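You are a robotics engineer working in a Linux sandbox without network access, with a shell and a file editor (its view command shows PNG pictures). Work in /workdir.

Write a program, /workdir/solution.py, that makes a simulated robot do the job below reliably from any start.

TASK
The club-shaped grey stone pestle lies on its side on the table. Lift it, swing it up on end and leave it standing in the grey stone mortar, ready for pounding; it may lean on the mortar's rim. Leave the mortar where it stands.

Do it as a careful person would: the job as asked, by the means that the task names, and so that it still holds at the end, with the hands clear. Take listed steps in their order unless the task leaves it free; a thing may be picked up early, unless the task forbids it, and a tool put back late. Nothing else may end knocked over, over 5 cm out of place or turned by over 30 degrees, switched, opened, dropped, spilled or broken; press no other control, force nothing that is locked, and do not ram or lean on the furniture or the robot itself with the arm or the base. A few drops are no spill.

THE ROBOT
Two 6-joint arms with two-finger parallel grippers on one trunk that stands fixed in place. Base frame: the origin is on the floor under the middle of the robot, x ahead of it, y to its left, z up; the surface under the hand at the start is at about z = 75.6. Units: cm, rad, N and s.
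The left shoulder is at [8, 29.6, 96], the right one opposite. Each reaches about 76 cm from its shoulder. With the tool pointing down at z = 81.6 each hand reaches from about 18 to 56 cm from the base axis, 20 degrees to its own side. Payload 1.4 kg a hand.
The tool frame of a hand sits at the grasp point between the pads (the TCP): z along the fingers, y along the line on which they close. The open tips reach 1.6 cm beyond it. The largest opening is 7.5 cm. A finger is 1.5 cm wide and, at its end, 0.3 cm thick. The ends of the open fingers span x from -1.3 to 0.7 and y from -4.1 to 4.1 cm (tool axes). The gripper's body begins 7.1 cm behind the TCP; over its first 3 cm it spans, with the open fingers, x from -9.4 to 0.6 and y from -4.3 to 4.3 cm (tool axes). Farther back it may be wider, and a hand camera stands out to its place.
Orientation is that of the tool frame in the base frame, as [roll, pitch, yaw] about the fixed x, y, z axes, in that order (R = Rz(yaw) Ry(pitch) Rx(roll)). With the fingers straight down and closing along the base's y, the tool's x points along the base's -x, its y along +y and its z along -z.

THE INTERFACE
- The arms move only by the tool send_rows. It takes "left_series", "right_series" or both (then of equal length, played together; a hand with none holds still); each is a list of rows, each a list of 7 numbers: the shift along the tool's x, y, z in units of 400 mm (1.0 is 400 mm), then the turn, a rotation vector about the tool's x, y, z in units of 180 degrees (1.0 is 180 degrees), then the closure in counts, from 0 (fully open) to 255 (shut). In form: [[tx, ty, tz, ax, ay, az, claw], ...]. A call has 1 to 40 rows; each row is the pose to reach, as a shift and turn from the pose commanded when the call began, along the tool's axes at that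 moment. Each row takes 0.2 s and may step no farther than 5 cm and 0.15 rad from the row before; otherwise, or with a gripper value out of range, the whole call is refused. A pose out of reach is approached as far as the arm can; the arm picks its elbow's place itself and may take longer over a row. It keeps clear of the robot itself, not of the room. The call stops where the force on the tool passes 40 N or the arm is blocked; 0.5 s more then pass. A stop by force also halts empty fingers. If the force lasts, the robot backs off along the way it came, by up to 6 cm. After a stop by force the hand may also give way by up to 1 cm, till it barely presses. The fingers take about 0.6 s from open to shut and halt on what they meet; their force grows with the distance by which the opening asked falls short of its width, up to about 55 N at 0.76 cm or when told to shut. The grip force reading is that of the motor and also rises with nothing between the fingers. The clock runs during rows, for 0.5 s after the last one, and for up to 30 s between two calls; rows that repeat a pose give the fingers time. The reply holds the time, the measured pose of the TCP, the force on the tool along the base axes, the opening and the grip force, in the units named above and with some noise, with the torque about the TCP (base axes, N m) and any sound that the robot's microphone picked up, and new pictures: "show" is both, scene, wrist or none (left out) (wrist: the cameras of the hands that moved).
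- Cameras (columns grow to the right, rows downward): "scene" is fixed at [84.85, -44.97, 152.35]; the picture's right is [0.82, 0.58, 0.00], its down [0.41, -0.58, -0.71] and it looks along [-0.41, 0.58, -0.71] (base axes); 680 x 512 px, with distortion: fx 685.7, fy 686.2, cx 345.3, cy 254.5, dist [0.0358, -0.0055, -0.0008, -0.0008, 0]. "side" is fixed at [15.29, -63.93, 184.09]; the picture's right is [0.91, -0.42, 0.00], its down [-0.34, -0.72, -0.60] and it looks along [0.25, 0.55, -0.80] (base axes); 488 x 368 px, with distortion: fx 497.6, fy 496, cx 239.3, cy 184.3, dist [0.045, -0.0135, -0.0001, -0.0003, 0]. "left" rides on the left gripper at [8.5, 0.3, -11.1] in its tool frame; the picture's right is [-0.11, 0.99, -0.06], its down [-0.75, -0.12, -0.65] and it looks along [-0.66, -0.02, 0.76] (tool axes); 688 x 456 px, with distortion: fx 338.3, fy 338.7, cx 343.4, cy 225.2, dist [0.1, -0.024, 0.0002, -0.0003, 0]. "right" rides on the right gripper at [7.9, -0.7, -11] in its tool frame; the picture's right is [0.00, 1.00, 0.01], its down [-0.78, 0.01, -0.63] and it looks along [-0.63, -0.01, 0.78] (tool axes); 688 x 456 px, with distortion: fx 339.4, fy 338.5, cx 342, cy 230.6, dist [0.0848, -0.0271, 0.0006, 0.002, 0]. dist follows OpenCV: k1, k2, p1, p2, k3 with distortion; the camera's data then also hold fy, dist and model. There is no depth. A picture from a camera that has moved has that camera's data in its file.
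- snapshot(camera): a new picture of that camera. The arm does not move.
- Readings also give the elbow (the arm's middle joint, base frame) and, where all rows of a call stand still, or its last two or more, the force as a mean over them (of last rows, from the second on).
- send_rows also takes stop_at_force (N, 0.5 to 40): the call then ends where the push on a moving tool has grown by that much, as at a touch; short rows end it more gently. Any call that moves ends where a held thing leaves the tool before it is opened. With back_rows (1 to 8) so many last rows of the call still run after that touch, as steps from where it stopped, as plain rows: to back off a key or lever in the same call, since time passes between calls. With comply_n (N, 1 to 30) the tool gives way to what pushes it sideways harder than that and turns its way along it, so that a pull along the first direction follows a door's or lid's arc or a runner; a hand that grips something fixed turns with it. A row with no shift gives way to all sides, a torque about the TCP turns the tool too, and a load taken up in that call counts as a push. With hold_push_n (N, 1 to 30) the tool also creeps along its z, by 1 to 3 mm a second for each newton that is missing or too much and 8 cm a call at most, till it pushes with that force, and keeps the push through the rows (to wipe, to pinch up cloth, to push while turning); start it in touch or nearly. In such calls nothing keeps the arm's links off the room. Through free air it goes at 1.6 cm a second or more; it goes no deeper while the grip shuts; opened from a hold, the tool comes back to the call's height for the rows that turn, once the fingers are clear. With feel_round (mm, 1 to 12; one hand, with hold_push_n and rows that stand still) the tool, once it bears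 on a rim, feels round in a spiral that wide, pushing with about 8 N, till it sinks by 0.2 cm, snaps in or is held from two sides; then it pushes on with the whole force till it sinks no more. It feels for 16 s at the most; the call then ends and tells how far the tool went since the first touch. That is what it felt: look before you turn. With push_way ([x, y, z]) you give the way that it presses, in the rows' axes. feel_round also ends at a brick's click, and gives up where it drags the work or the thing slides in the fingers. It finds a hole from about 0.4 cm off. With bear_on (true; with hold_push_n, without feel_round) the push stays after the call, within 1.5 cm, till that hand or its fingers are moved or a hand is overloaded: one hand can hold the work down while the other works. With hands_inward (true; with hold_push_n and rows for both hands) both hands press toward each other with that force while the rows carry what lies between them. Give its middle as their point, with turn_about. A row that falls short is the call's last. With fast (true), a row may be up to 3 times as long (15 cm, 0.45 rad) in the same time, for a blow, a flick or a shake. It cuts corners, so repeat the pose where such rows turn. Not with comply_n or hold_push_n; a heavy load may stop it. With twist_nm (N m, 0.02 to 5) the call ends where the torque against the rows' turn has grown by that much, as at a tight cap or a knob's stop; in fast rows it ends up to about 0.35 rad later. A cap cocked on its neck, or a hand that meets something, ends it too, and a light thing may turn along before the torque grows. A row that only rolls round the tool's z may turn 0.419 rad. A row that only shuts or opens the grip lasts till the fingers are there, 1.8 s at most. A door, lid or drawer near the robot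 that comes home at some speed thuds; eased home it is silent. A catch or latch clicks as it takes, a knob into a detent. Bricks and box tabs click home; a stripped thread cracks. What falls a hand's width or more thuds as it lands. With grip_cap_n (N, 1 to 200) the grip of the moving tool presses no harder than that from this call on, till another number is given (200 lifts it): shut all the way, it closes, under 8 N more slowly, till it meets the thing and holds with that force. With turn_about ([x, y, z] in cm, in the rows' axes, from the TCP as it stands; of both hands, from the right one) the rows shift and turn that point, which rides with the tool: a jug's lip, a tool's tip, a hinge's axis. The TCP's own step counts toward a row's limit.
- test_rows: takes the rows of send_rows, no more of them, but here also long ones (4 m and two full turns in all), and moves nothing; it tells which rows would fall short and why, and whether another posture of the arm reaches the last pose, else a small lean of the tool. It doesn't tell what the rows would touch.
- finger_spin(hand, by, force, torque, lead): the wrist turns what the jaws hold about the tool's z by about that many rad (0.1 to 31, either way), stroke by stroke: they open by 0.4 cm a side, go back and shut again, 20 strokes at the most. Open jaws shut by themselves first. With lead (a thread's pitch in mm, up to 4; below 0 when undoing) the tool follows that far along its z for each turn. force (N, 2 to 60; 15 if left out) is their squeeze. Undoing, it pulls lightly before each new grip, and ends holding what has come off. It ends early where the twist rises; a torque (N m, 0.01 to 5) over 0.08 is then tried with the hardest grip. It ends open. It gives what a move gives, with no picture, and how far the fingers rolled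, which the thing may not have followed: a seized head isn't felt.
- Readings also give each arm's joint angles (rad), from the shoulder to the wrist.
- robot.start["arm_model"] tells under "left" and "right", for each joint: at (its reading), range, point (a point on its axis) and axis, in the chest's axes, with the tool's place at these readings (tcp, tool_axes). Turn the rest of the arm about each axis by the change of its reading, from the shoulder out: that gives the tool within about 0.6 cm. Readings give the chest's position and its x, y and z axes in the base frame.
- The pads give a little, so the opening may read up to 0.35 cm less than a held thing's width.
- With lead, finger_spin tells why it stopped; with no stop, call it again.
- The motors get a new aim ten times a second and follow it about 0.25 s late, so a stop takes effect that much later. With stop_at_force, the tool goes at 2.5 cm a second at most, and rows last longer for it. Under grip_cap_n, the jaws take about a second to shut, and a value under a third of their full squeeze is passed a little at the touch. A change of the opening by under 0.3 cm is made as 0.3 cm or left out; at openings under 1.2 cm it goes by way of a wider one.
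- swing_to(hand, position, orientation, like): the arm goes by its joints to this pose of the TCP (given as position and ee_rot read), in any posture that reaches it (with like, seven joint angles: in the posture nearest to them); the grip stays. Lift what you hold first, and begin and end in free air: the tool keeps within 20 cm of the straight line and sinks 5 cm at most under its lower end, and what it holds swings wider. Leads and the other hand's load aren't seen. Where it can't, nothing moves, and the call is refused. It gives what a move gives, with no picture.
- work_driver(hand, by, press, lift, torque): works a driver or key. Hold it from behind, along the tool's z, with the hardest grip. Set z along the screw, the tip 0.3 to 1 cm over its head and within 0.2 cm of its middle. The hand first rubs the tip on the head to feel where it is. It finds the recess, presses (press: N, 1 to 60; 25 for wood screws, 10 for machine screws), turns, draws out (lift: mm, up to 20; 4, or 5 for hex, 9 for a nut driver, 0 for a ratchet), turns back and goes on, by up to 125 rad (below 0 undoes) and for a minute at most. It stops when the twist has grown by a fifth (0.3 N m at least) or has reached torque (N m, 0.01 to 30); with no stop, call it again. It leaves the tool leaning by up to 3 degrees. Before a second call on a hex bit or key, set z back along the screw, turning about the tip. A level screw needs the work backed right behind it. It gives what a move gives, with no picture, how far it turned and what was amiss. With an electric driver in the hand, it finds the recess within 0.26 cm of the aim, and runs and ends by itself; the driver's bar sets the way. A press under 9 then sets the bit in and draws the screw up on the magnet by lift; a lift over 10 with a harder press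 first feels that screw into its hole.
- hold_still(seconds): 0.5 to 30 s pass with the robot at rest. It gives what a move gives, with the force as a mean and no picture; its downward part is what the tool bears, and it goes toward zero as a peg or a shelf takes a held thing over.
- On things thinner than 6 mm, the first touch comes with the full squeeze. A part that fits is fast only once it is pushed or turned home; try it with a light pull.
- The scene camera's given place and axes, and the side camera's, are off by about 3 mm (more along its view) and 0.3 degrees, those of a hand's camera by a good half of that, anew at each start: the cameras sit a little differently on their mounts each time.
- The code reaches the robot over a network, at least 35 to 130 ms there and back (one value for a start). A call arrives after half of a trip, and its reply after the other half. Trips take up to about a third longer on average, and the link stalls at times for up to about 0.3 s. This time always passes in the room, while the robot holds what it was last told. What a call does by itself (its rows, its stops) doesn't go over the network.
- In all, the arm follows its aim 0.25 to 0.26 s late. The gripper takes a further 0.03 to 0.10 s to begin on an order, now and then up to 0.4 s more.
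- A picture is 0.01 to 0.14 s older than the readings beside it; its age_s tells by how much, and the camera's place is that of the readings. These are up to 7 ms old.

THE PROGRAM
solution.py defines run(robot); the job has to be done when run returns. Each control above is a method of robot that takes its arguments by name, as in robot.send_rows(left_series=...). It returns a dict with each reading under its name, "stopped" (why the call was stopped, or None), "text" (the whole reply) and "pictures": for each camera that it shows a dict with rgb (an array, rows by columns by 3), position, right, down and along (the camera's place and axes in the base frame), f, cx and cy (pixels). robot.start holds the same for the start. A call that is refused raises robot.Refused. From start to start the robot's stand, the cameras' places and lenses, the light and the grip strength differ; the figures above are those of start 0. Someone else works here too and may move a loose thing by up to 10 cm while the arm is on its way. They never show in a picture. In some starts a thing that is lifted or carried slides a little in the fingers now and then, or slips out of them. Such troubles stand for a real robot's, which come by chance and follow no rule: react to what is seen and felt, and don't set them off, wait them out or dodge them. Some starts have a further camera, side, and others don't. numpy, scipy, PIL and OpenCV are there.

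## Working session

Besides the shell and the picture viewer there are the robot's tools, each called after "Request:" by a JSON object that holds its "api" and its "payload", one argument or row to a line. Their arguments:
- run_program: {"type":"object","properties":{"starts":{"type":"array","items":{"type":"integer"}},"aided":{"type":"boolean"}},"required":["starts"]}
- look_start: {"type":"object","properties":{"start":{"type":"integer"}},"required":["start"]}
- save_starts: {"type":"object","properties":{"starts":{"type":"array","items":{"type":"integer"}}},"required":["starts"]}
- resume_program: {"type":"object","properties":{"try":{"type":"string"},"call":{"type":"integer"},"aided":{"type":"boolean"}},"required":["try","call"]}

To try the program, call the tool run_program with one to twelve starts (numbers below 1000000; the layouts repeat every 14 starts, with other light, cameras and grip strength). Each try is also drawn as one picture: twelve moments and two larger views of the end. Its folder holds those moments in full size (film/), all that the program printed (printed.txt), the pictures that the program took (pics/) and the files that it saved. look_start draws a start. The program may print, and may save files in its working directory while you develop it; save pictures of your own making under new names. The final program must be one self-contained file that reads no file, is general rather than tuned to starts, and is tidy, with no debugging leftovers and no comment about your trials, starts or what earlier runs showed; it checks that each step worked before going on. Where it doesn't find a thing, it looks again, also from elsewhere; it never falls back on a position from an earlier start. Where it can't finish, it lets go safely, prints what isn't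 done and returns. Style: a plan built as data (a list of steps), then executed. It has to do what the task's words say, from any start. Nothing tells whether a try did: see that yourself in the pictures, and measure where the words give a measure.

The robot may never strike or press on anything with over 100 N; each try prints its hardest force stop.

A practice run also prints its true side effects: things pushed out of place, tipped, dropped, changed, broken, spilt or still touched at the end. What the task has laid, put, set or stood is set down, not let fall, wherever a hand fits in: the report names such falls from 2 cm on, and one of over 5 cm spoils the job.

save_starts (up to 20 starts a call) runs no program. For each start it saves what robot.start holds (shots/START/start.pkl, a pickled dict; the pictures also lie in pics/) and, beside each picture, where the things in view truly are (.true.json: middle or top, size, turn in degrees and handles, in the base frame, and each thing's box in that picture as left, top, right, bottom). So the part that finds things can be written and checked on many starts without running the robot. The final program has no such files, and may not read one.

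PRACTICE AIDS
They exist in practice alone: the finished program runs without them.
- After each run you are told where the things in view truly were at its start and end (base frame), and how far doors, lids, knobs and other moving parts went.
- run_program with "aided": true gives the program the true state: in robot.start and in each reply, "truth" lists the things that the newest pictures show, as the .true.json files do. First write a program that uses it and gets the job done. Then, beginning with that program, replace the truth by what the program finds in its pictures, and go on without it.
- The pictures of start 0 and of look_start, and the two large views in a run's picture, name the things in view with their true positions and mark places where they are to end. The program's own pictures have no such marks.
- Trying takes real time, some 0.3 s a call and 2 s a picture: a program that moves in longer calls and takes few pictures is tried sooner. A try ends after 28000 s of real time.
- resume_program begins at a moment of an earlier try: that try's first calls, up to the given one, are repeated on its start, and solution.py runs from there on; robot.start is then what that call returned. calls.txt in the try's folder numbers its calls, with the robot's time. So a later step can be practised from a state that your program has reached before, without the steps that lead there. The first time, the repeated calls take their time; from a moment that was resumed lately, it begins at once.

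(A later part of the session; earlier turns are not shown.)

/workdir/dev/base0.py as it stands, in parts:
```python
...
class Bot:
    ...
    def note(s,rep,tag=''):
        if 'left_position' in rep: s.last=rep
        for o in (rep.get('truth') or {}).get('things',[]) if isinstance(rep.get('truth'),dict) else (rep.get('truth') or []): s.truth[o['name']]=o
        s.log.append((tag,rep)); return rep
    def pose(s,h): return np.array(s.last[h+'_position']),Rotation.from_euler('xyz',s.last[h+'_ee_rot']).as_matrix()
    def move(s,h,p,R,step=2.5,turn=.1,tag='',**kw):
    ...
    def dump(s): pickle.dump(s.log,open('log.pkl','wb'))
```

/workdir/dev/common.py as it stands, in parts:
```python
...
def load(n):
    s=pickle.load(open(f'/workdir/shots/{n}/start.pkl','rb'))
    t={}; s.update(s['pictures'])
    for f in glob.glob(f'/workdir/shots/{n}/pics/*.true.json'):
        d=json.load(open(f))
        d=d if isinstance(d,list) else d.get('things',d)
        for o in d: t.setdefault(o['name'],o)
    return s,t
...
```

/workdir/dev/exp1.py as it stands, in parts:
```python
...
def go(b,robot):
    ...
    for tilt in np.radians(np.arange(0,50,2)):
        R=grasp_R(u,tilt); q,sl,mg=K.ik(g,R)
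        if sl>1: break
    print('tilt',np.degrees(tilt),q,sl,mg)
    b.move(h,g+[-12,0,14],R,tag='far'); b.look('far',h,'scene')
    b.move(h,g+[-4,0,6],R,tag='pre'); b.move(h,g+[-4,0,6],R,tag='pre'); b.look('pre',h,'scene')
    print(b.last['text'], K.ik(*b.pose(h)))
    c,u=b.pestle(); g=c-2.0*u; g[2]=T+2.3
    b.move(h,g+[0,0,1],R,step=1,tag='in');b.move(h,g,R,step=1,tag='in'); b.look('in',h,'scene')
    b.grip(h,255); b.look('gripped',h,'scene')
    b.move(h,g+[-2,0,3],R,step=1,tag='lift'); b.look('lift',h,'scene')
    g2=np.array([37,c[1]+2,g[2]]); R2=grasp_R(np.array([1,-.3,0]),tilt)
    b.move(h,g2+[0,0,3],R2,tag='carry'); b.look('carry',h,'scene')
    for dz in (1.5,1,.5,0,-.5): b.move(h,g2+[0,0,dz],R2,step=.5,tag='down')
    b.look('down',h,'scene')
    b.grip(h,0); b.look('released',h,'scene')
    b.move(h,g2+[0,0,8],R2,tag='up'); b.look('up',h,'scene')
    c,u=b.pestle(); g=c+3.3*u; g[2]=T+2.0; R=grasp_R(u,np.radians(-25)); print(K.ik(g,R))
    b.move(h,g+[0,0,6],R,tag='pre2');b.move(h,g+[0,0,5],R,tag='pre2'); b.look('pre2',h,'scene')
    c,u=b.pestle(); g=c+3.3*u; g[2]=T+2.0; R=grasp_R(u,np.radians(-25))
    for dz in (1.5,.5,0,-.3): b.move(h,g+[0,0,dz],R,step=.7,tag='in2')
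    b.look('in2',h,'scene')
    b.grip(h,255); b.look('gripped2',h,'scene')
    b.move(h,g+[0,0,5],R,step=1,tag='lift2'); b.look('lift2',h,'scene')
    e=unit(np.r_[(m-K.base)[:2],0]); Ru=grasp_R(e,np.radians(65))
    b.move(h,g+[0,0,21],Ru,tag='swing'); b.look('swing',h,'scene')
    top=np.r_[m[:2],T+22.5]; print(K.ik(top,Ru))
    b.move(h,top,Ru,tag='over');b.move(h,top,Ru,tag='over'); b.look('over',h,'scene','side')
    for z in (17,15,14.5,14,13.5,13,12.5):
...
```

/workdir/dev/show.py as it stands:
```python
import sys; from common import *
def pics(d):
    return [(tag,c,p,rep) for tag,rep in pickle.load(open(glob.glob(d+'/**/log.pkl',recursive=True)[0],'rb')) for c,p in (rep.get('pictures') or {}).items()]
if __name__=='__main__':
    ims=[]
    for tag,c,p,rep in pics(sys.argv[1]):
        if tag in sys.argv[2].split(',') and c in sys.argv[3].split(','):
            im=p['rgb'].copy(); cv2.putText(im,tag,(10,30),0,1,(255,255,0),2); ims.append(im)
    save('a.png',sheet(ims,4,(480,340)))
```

View /workdir/dev/a.png

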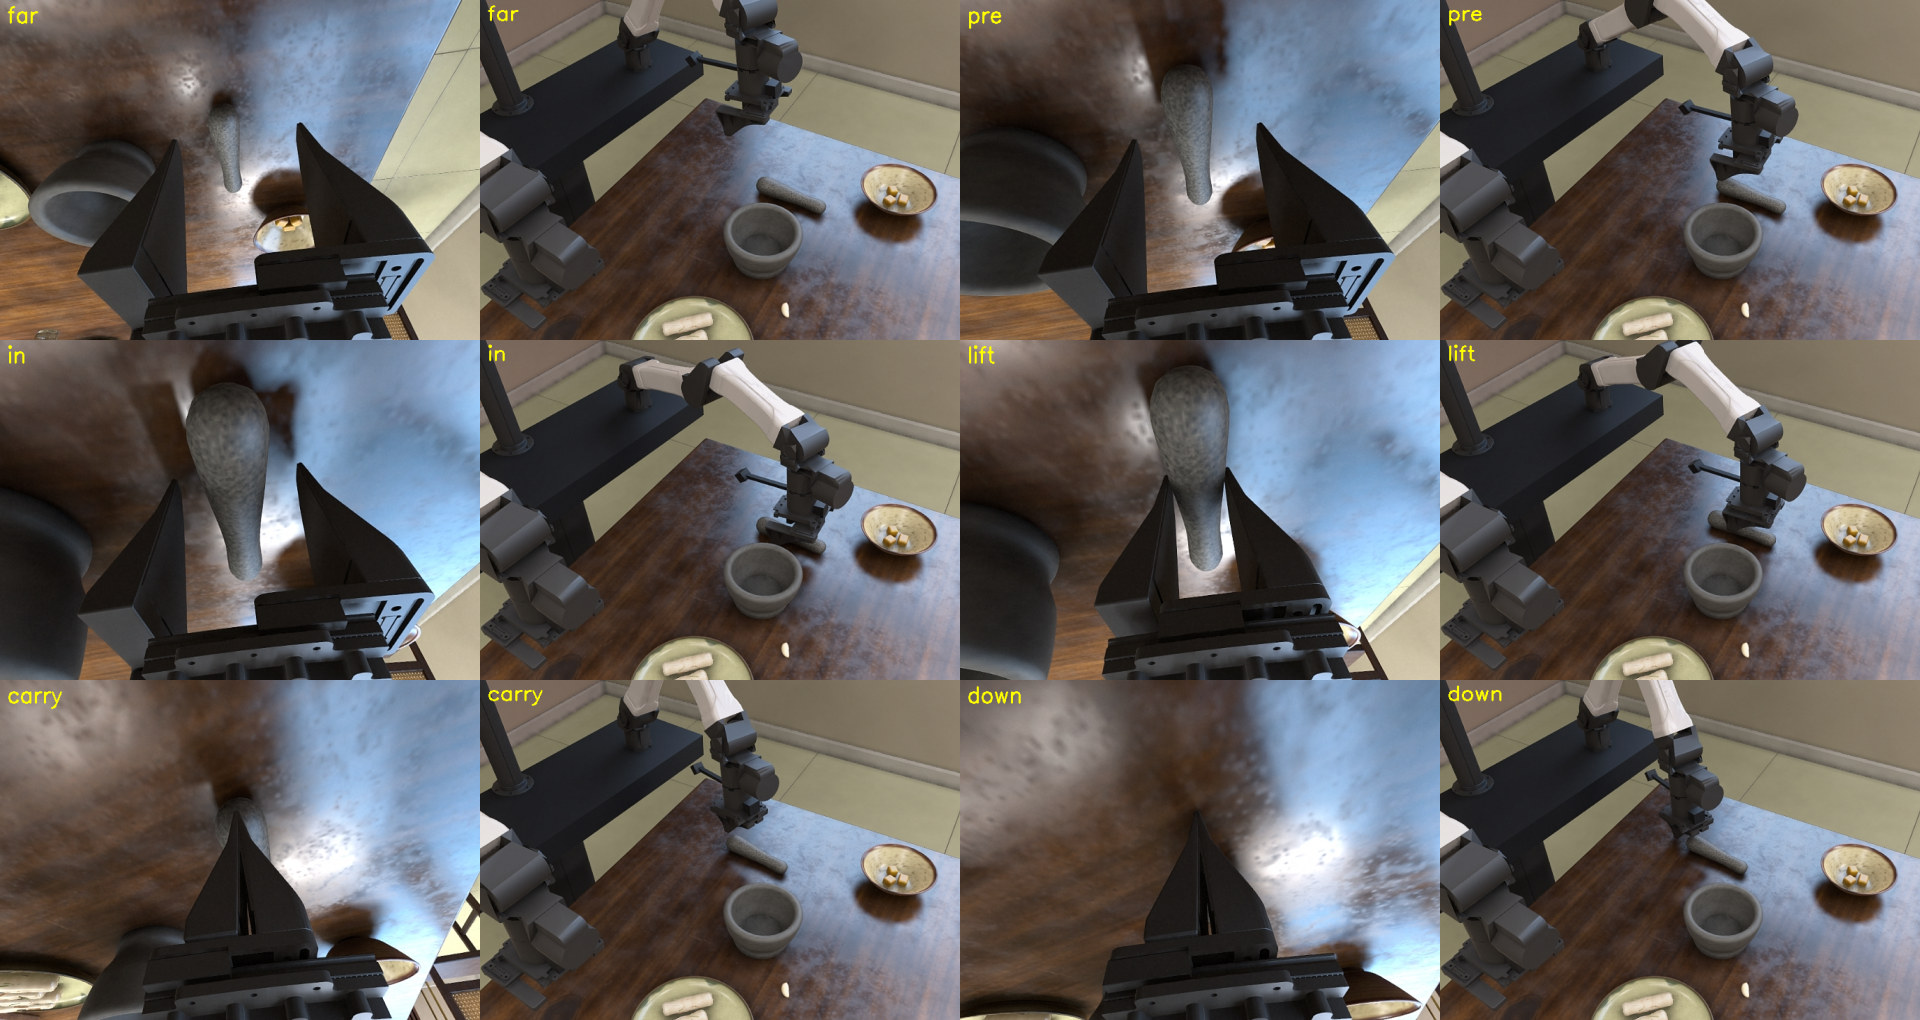

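```bash
cd /workdir/dev; python3 - <<'E'
s=open('exp1.py').read()
s=s.replace("b.move(h,g+[0,0,1],R,step=1,tag='in');b.move(h,g,R,step=1,tag='in');","b.move(h,g+[0,0,1],R,step=1,tag='in');b.move(h,g,R,step=1,tag='in'); probe(b,h,7);")
s=s.replace("for dz in (1.5,.5,0,-.3): b.move(h,g+[0,0,dz],R,step=.7,tag='in2')","for dz in (1.5,.5): b.move(h,g+[0,0,dz],R,step=.7,tag='in2')\n    probe(b,h,7)")
s=s.replace("g+[-2,0,3]","g+[-1,0,4]").replace("np.array([37,","np.array([35,")
s+='''
def probe(b,h,n,dz=.3):
    out=[]
    for i in range(n):
        p,R=b.pose(h); d=R.T@np.array([0,0,-dz])/40
        rep=b.note(b.r.send_rows(**{h+'_series':[[*d,0,0,0,b.claw[h]]]*3}),'probe')
        out.append((rep[h+'_position'][2],rep[h+'_force'][2]))
    print('probe',out,rep[h+'_position'])
'''
open('exp1.py','w').write(s)
E
cat base0.py exp1.py > ../solution.py; echo "
_run=run
def run(robot):
    import contextlib
    with open('out.txt','w') as f, contextlib.redirect_stdout(f): _run(robot)
" > quiet.py; cat quiet.py >> ../solution.py
```

```text
(no output)
```

Request:
{"api": "run_program", "payload": {
  "starts": [0,3,8],
  "aided": true
}}

```text
start 0: the program ran to its end; ended at 83 s after 92 calls; force stops 0; side effects: none; picture: runs/004_start0/film.png
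truly, at the start (base frame, cm): pestle middle [57.8, 18.0, 77.3], turned -84.0 degrees; stone mortar middle [60.8, 1.6, 80.0], turned -76.0 degrees; spring roll middle [60.4, -21.4, 77.3], turned -123.0 degrees; spring roll middle [58.9, -18.0, 77.3], turned -130.0 degrees; dinner plate middle [62.3, -21.3, 76.6], turned -125.0 degrees; spring roll middle [63.7, -21.9, 77.3], turned -126.0 degrees; spring roll middle [65.7, -24.6, 77.3], turned -119.0 degrees; spring roll wrapper middle [69.6, -51.1, 77.3], its own corners [[59.8, -44.2, 77.3], [62.7, -60.9, 77.3], [79.4, -58.1, 77.3], [76.5, -41.3, 77.3]], 100% lying open; rolling board middle [69.6, -51.1, 76.5], turned -84.0 degrees; garlic clove middle [70.4, -5.9, 76.0], turned -53.0 degrees
truly, at the end (base frame, cm): pestle middle [63.0, 0.6, 83.6], turned -111.0 degrees; stone mortar middle [60.8, 1.6, 80.0], turned -76.0 degrees; spring roll middle [60.4, -21.4, 77.3], turned -123.0 degrees; spring roll middle [58.9, -18.0, 77.3], turned -130.0 degrees; dinner plate middle [62.3, -21.3, 76.6], turned -125.0 degrees; spring roll middle [63.7, -21.9, 77.3], turned -126.0 degrees; garlic clove middle [70.4, -5.9, 76.0], turned -53.0 degrees; spring roll middle [65.7, -24.6, 77.3], turned -119.0 degrees; mango chunk middle [75.2, 28.3, 77.3], turned -109.0 degrees; small speckled bowl middle [75.7, 29.9, 78.2], turned -109.0 degrees; mango chunk middle [74.6, 31.1, 77.5], turned 132.0 degrees; spring roll wrapper middle [69.6, -51.1, 77.3], its own corners [[59.8, -44.2, 77.3], [62.7, -60.9, 77.3], [79.4, -58.1, 77.3], [76.5, -41.3, 77.3]], 100% lying open; mango chunk middle [77.4, 30.2, 77.2], turned 11.0 degrees; rolling board middle [69.6, -51.1, 76.5], turned -84.0 degrees

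start 3: the program ran to its end; ended at 82 s after 92 calls; force stops 0; side effects: none; picture: runs/004_start3/film.png
truly, at the start (base frame, cm): pestle middle [61.2, -0.6, 77.3], turned -94.0 degrees; stone mortar middle [60.3, -17.2, 80.0], turned -76.0 degrees
truly, at the end (base frame, cm): pestle middle [36.6, 0.6, 77.3], turned -107.0 degrees; stone mortar middle [60.3, -17.2, 80.0], turned -76.0 degrees; garlic clove middle [69.8, -26.2, 76.0], turned -63.0 degrees; spring roll middle [60.2, -36.6, 77.3], turned -108.0 degrees; mango chunk middle [78.3, -2.4, 77.4], turned 179.0 degrees; small speckled bowl middle [80.0, -2.5, 78.2], turned -62.0 degrees; mango chunk middle [80.8, -3.9, 77.3], turned -62.0 degrees; mango chunk middle [80.9, -1.1, 77.2], turned 58.0 degrees; spring roll middle [62.8, -39.1, 77.3], turned -101.0 degrees; spring roll middle [66.1, -38.4, 77.3], turned -104.0 degrees; dinner plate middle [64.6, -38.4, 76.6], turned -103.0 degrees; spring roll middle [69.0, -40.2, 77.3], turned -97.0 degrees

start 8: the program ran to its end; ended at 81 s after 92 calls; force stops 0; side effects: none; picture: runs/004_start8/film.png
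truly, at the start (base frame, cm): pestle middle [63.2, 17.1, 78.5], turned -83.0 degrees; stone mortar middle [65.9, 0.1, 81.2], turned -85.0 degrees; spring roll middle [79.6, -20.0, 78.5], turned -137.0 degrees; spring roll middle [78.9, -16.3, 78.5], turned -144.0 degrees; spring roll wrapper middle [76.3, -51.8, 78.5], its own corners [[66.4, -45.1, 78.5], [69.6, -61.8, 78.5], [86.3, -58.6, 78.5], [83.1, -41.9, 78.5]], 100% lying open; rolling board middle [76.3, -51.8, 77.6], turned -83.0 degrees; dinner plate middle [81.4, -20.3, 77.8], turned -139.0 degrees
truly, at the end (base frame, cm): pestle middle [52.7, 18.5, 78.5], turned -91.0 degrees; stone mortar middle [65.9, 0.1, 81.2], turned -85.0 degrees; garlic clove middle [76.3, -6.6, 77.2], turned -52.0 degrees; spring roll middle [78.9, -16.3, 78.5], turned -144.0 degrees; mango chunk middle [84.5, 21.3, 78.5], turned -121.0 degrees; small speckled bowl middle [85.4, 22.7, 79.4], turned -121.0 degrees; spring roll middle [79.6, -20.0, 78.5], turned -137.0 degrees; mango chunk middle [84.5, 24.1, 78.7], turned 119.0 degrees; mango chunk middle [87.0, 22.6, 78.4], turned -1.0 degrees; dinner plate middle [81.4, -20.3, 77.8], turned -139.0 degrees; spring roll middle [82.7, -21.2, 78.5], turned -140.0 degrees; spring roll middle [84.0, -24.3, 78.5], turned -133.0 degrees; spring roll wrapper middle [76.3, -51.8, 78.5], its own corners [[66.4, -45.1, 78.5], [69.6, -61.8, 78.5], [86.3, -58.6, 78.5], [83.1, -41.9, 78.5]], 100% lying open; rolling board middle [76.3, -51.8, 77.6], turned -83.0 degrees
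```

```bash
cd /workdir/runs; for s in 0 3 8; do echo == $s; grep -E '^(probe|grip|lift|carry|swing|lower|tilt|down|   truth (grip|lift|carry|down|rel|up|swing|over|lower|let|away))' 004_start$s/out.txt | sed -E 's/err \[[^]]*\] \[[^]]*\]//; s/, \[\[[^]]*\], -?[0-9.]+, 0\]\]//; s/None//' | cut -c1-190 | head -$([ $s = 0 ] && echo 60 || ([ $s = 3 ] && echo 26 || echo 8)); done
```

```text
== 0
tilt 8.0 [0.22742695 1.25176941 0.63717014 1.12062041 1.61609191 0.32910294] 1.0131552150636338 0.4152695937968407
probe [(77.54, 1.0), (77.37, 1.2), (77.32, 3.2), (77.31, 1.4), (77.29, 3.4), (77.26, 5.7), (77.26, 5.6)] [55.79, 17.78, 77.26]
grip 255 [55.81, 17.79, 77.26] 3.46 55.0 [1.4, -0.4, 5.8] 
   truth gripped [[[57.8, 18.2, 77.3], -85.0, 92]
lift t 22.1 pos [54.19 18.06 77.69]  F [15.1, -4.0, -7.1] w 3.46 54.1 
   truth lift [[[56.2, 18.6, 77.6], -85.0, 93]
carry t 25.2 pos [34.9  20.21 81.63]  F [3.8, 0.1, -5.0] w 3.46 54.4 
   truth carry [[[36.9, 20.0, 81.6], -106.0, 91]
down t 27.3 pos [35.36 19.86 80.09]  F [0.3, 0.4, -1.4] w 3.46 53.7 
down t 28.7 pos [34.74 20.   78.75]  F [-4.7, 3.7, -3.0] w 3.46 54.7 
down t 29.7 pos [35.14 19.87 78.54]  F [-0.7, 0.9, -1.4] w 3.46 54.4 
down t 30.9 pos [34.85 20.02 77.77]  F [-2.1, 1.0, -1.4] w 3.46 54.7 
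down t 31.8 pos [35.17 19.97 77.45]  F [3.0, -0.6, -3.7] w 3.46 54.2 
   truth down [[[37.1, 19.6, 77.5], -107.0, 90]
grip 0 [35.16, 19.95, 77.44] 7.46 0.1 [-1.1, 0.5, -2.0] 
   truth released [[[37.1, 19.5, 77.3], -107.0, 92]
   truth up [[[37.1, 19.5, 77.3], -107.0, 92]
probe [(77.94, 1.5), (77.68, 1.5), (77.33, 1.3), (77.19, 3.5), (77.17, 2.9), (77.16, 4.0), (77.15, 5.1)] [40.44, 18.47, 77.15]
grip 255 [40.52, 18.54, 77.16] 2.8 55.2 [6.2, -1.9, 4.8] 
   truth gripped2 [[[37.2, 19.7, 77.3], -105.0, 92]
lift2 t 55.2 pos [40.81 18.41 78.82]  F [-4.5, 1.9, -5.8] w 2.8 54.8 
   truth lift2 [[[37.5, 19.5, 78.7], -106.0, 91]
swing t 60.7 pos [39.06 19.09 98.47]  F [3.7, -1.7, -2.0] w 2.8 55.1 
   truth swing [[[38.4, 19.2, 94.1], -117.0, 11]
   truth over [[[61.1, 1.8, 94.0], -118.0, 3]
lower t 69.4 pos [61.18  1.36 92.62]  F [-0.9, 1.2, -1.1] w 2.8 55.3 
   truth lower [[[61.3, 1.7, 87.9], -118.0, 3]
lower t 71.1 pos [60.89  1.56 90.66]  F [0.3, 0.0, -1.1] w 2.8 54.4 
   truth lower [[[60.9, 1.9, 86.0], -118.0, 4]
lower t 72.1 pos [60.95  1.52 90.42]  F [1.2, 0.4, -1.6] w 2.8 55.2 
   truth lower [[[61.0, 1.9, 85.7], -118.0, 3]
lower t 73.1 pos [61.05  1.43 90.37]  F [-1.0, 0.7, -1.0] w 2.8 55.1 
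   truth lower [[[61.2, 1.8, 85.7], -118.0, 2]
lower t 74.4 pos [61.28  1.39 90.34]  F [-3.6, 1.3, 2.1] w 2.8 54.6 
   truth lower [[[61.5, 1.7, 85.7], -118.0, 2]
lower t 75.8 pos [61.41  1.13 90.23]  F [-3.2, 0.8, 4.9] w 2.8 55.1 
   truth lower [[[61.7, 1.6, 85.7], -118.0, 2]
lower t 77.5 pos [61.57  1.27 90.16]  F [-2.7, 1.2, 5.4] w 2.8 55.2 
   truth lower [[[61.7, 1.5, 85.7], -118.0, 2]
grip 0 [60.92, 1.58, 88.02] 7.49 0.1 [-2.2, 1.1, 2.3] 
   truth let go [[[63.0, 0.6, 83.6], -111.0, 52]
   truth away [[[63.0, 0.6, 83.6], -111.0, 52]
== 3
tilt 36.0 [0.56909741 1.23773385 0.75033276 0.58586905 1.85622173 0.4154946 ] 1.6708055137100573 0.7154227558761662
probe [(77.61, 0.7), (77.45, 1.8), (77.2, 1.7), (77.19, 2.5), (77.18, 3.5), (77.16, 4.9), (77.15, 4.7)] [59.18, -0.46, 77.15]
grip 255 [59.39, -0.18, 77.06] 3.44 53.8 [-0.3, 1.2, 5.0] 
   truth gripped [[[61.3, -0.4, 77.3], -94.0, 92]
lift t 24.3 pos [57.43  0.31 77.68]  F [8.7, -5.8, -5.5] w 3.44 54.2 
   truth lift [[[59.4, 0.3, 77.6], -94.0, 95]
carry t 27.8 pos [34.49  1.73 80.65]  F [3.4, -3.6, -3.4] w 3.44 53.4 
   truth carry [[[36.2, 1.1, 80.9], -107.0, 91]
down t 29.6 pos [35.13  1.16 80.3 ]  F [-0.1, 0.1, -0.8] w 3.44 53.6 
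down t 31.1 pos [35.02  1.41 78.93]  F [-1.1, 1.8, -0.9] w 3.44 53.9 
down t 32.1 pos [35.    1.4  78.37]  F [-0.5, 1.1, -1.2] w 3.44 54.2 
down t 33.1 pos [35.15  1.24 78.03]  F [-0.1, -0.5, -0.5] w 3.44 53.7 
down t 34.3 pos [34.94  1.45 77.26]  F [0.4, 1.1, -1.2] w 3.44 53.4 
   truth down [[[36.6, 0.8, 77.6], -107.0, 89]
grip 0 [35.4, 0.96, 77.59] 7.43 0.1 [-1.2, 0.4, -1.3] 
   truth released [[[36.6, 0.6, 77.3], -107.0, 92]
   truth up [[[36.6, 0.6, 77.3], -107.0, 92]
probe [(83.84, 0.7), (83.53, 0.3), (83.37, 0.4), (83.07, 1.4), (82.66, 1.9), (82.46, 1.1), (82.31, 2.6)] [38.52, 0.07, 82.31]
grip 255 [38.36, 0.24, 81.82] 0.0 41.7 [-0.3, 0.3, 0.1] 
   truth gripped2 [[[36.6, 0.6, 77.3], -107.0, 92]
lift2 t 55.8 pos [38.43  0.19 82.19]  F [-3.1, 0.3, 0.8] w 0.0 41.6 
   truth lift2 [[[36.6, 0.6, 77.3], -107.0, 92]
swing t 60.7 pos [39.92 -0.22 97.72]  F [2.6, -3.1, 0.9] w 0.0 41.7 
   truth swing [[[36.6, 0.6, 77.3], -107.0, 92]
   truth over [[[36.6, 0.6, 77.3], -107.0, 92]
lower t 68.8 pos [ 60.22 -17.43  93.44]  F [-7.8, 6.7, -1.3] w 0.0 42.0 
== 8
tilt 24.000000000000004 [0.25096699 1.17517892 0.76496394 0.80831203 1.71962861 0.3434604 ] 1.7639800579697535 0.7275779712800889
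probe [(79.23, 0.6), (79.0, 2.0), (78.89, 3.1), (78.88, 4.4), (78.86, 5.7), (78.84, 7.5), (78.82, 7.3)] [61.45, 16.83, 78.82]
grip 255 [61.5, 16.87, 78.8] 3.42 52.9 [-5.0, 1.1, 7.2] 
   truth gripped [[[63.2, 17.3, 78.5], -84.0, 92]
lift t 21.6 pos [59.81 17.11 79.06]  F [8.1, -2.8, -4.8] w 3.42 53.0 
   truth lift [[[61.5, 17.7, 78.5], -84.0, 93]
carry t 24.0 pos [45.94 18.25 82.51]  F [-1.4, 0.9, 1.4] w 0.0 38.6 stopped in row 9 (left hand): the held thing left the tool; the commanded pose is now the measured one
   truth carry [[[52.7, 18.5, 78.5], -91.0, 92]
```

```bash
cd /workdir/dev; python3 show.py ../runs/004_start0 "pre2,lift2,swing,over,bottom,away" left,scene
```

```text
(no output)
```

View /workdir/dev/a.png

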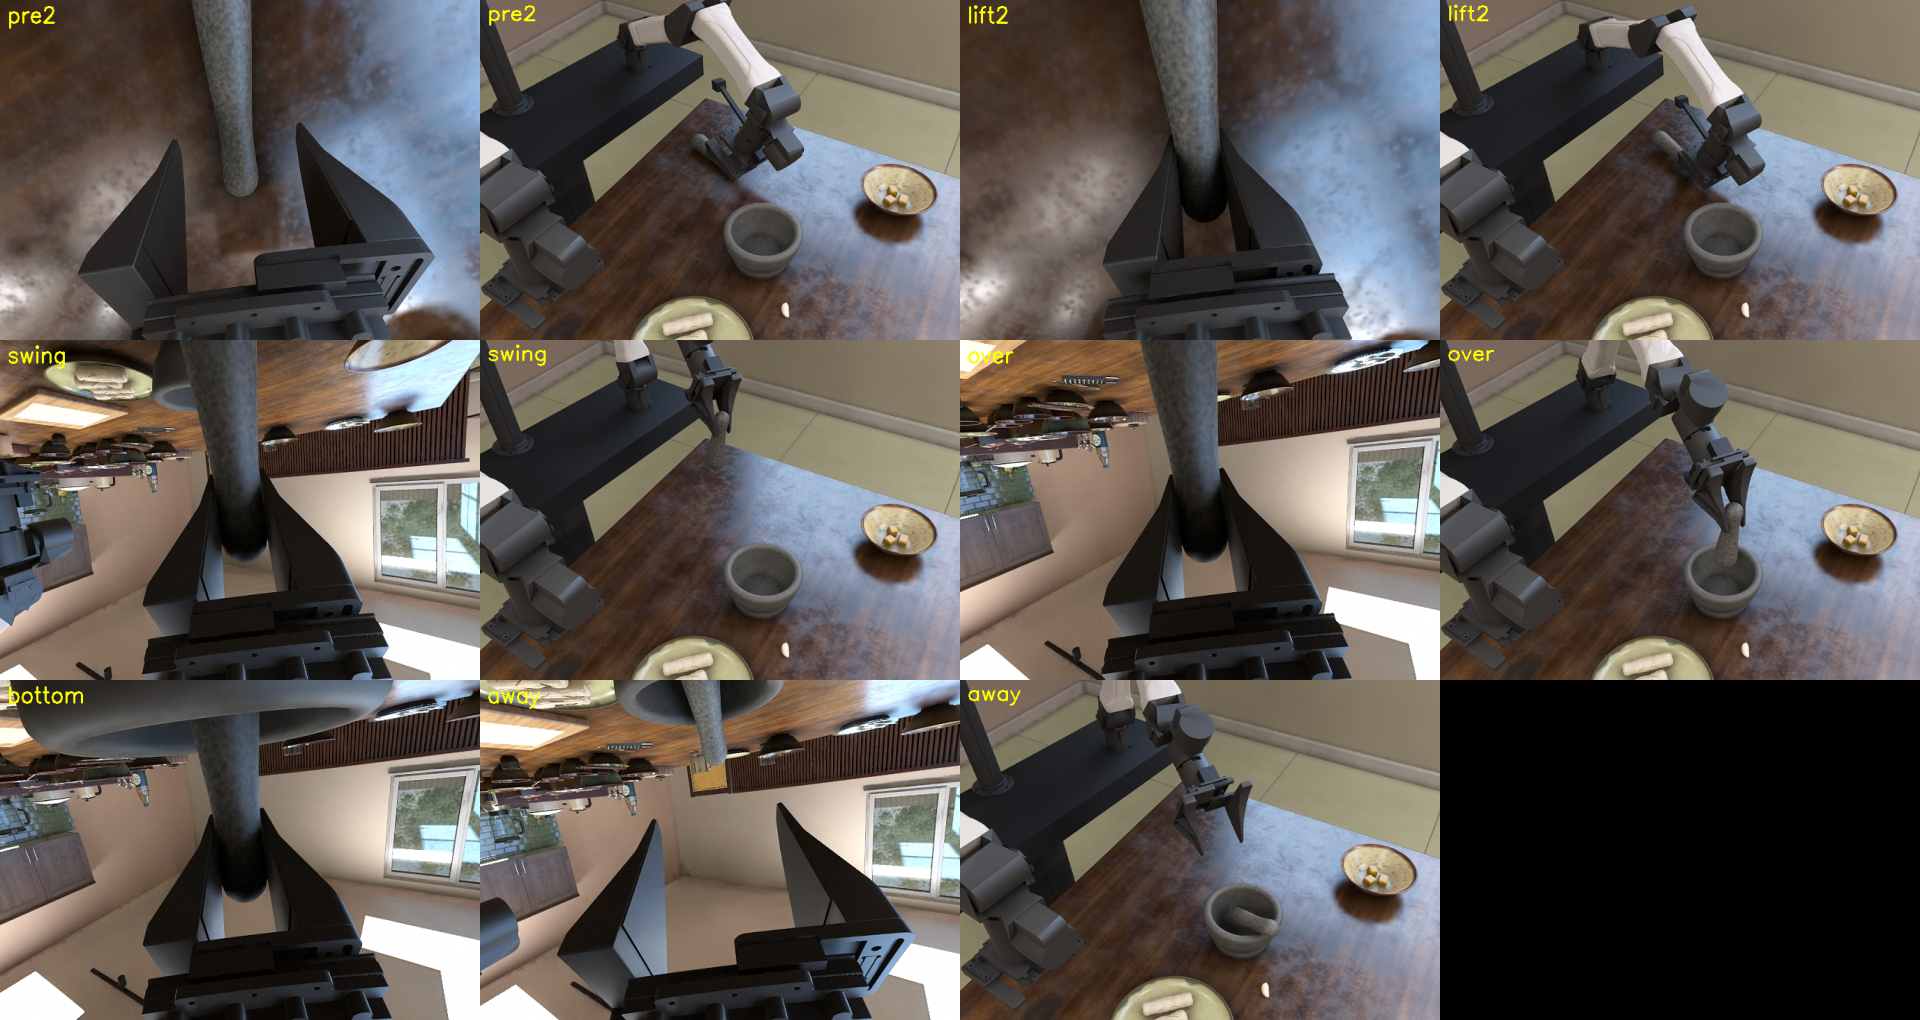

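```bash
cd /workdir/dev; sed -n 18,27p ../runs/004_start8/calls.txt | cut -c1-200; python3 - <<'E'
import pickle
L=pickle.load(open('../runs/004_start8/log.pkl','rb'))
for t,r in L:
    if r.get('stopped'): print(r['text'], list(r))
print(list(L[2][1]), L[2][1]['text'][:100])
E
cat > exp2.py <<'E'
def run(robot):
    b=Bot(robot); h='left'; b.claw[h]=255
    b.note(robot.hold_still(seconds=.5))
    for d in [(0,0,2)]*4+[(-3,0,0)]*8:
        p,R=b.pose(h); v=R.T@np.array(d)/40
        rep=b.note(robot.send_rows(left_series=[[*(v*k/3),0,0,0,255] for k in (1,2,3)],show='wrist'),'step')
        p,R=b.pose(h); o=b.truth['pestle']
        print(rep['time'],p,np.round(R.T@(o['centre']-p),2),o['tilt'],rep['left_gripper_width'],rep['left_grasp_force'],rep['stopped'])
        if rep['stopped']: break
    b.dump()
E
cat base0.py exp2.py > ../solution.py
```

```text
18 17.7 s snapshot
19 19.5 s send_rows
20 19.5 s snapshot
21 19.6 s snapshot
22 21.6 s send_rows
23 21.6 s snapshot
24 21.7 s snapshot
25 24.0 s send_rows
26 24.1 s snapshot
27 24.2 s snapshot
time: 24.0
left_position: [45.94, 18.25, 82.51]
left_ee_rot: [-3.136, 0.426, 3.03]
left_force: [-1.4, 0.9, 1.4]
left_wrist_torque: [0.01, -0.05, -0.05]
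left_gripper_width: 0.0
left_grasp_force: 38.6
left_joint angles: [0.297, 0.483, 0.0, 1.876, 0.361, 1.641, 0.169]
left_elbow: [19.63, 25.81, 119.4]
right_position: [39.77, -30.27, 88.46]
right_ee_rot: [-3.133, 0.004, -3.14]
right_force: [0.3, -0.5, -0.6]
right_wrist_torque: [0.03, 0.04, 0.0]
right_gripper_width: 7.49
right_grasp_force: 0.1
right_joint angles: [-0.003, 0.466, 0.0, 1.628, 1.042, 1.58, -0.005]
right_elbow: [19.88, -30.01, 119.6]
left joints allow a turn about the tool's z of: [2.269, -1.92]
chest position: [-0.02, -0.01, 96.0]
chest axes: [[1.0, 0.0, 0.0], [0.0, 1.0, 0.0], [0.0, 0.0, 1.0]]
stopped in row 9 (left hand): the held thing left the tool; the commanded pose is now the measured one ['stopped', 'text', 'time', 'left_position', 'left_ee_rot', 'left_force', 'left_wrist_torque', 'left_gripper_width', 'left_grasp_force', 'left_joint angles', 'left_elbow', 'right_position', 'right_ee_rot', 'right_force', 'right_wrist_torque', 'right_gripper_width', 'right_grasp_force', 'right_joint angles', 'right_elbow', "left joints allow a turn about the tool's z of", 'chest position', 'chest axes', 'stopped in row 9 (left hand)', 'truth', 'pictures']
['stopped', 'text', 'taken', 'truth', 'pictures'] taken
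```

Request:
{"api": "resume_program", "payload": {
  "try": "004_start8",
  "call": 19,
  "aided": true
}}

```text
start 8: the program ran to its end; ended at 29 s after 8 calls; force stops 0; side effects: the hand isn't clear of pestle; picture: runs/005_start8/film.png
truly, at the start (base frame, cm): pestle middle [63.2, 17.1, 78.5], turned -83.0 degrees; stone mortar middle [65.9, 0.1, 81.2], turned -85.0 degrees; spring roll middle [79.6, -20.0, 78.5], turned -137.0 degrees; spring roll middle [78.9, -16.3, 78.5], turned -144.0 degrees; spring roll wrapper middle [76.3, -51.8, 78.5], its own corners [[66.4, -45.1, 78.5], [69.6, -61.8, 78.5], [86.3, -58.6, 78.5], [83.1, -41.9, 78.5]], 100% lying open; rolling board middle [76.3, -51.8, 77.6], turned -83.0 degrees; dinner plate middle [81.4, -20.3, 77.8], turned -139.0 degrees
truly, at the end (base frame, cm): pestle middle [53.8, 17.7, 78.5], turned -85.0 degrees; stone mortar middle [65.9, 0.1, 81.2], turned -85.0 degrees; mango chunk middle [84.5, 21.3, 78.5], turned -121.0 degrees; mango chunk middle [84.5, 24.1, 78.7], turned 119.0 degrees; small speckled bowl middle [85.4, 22.7, 79.4], turned -121.0 degrees; garlic clove middle [76.3, -6.6, 77.2], turned -52.0 degrees; mango chunk middle [87.0, 22.6, 78.4], turned -1.0 degrees; spring roll middle [79.6, -20.0, 78.5], turned -137.0 degrees; spring roll middle [78.9, -16.3, 78.5], turned -144.0 degrees; spring roll wrapper middle [76.3, -51.8, 78.5], its own corners [[66.4, -45.1, 78.5], [69.6, -61.8, 78.5], [86.3, -58.6, 78.5], [83.1, -41.9, 78.5]], 100% lying open; rolling board middle [76.3, -51.8, 77.6], turned -83.0 degrees; dinner plate middle [81.4, -20.3, 77.8], turned -139.0 degrees
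21.7 [61.08 16.99 78.9 ] [-1.45  0.19  1.07] 92 3.42 52.3 None
22.9 [60.32 17.16 79.3 ] [-1.38  0.22  1.19] 94 3.42 52.3 None
24.0 [60.16 17.24 80.84] [-1.47  0.23  1.14] 95 3.42 52.8 None
25.2 [60.41 17.23 83.39] [-1.42  0.15  1.09] 94 3.42 52.8 None
26.4 [57.2  17.66 82.39] [-1.46  0.51  1.18] 96 3.42 53.0 None
27.5 [53.92 17.51 82.12] [-1.53  0.46  1.22] 96 3.42 52.8 None
28.8 [52.13 17.21 83.94] [0.53 0.26 5.68] 92 0.0 23.6 stopped in row 3 (left hand): the held thing left the tool; the commanded pose is now the measured one
```

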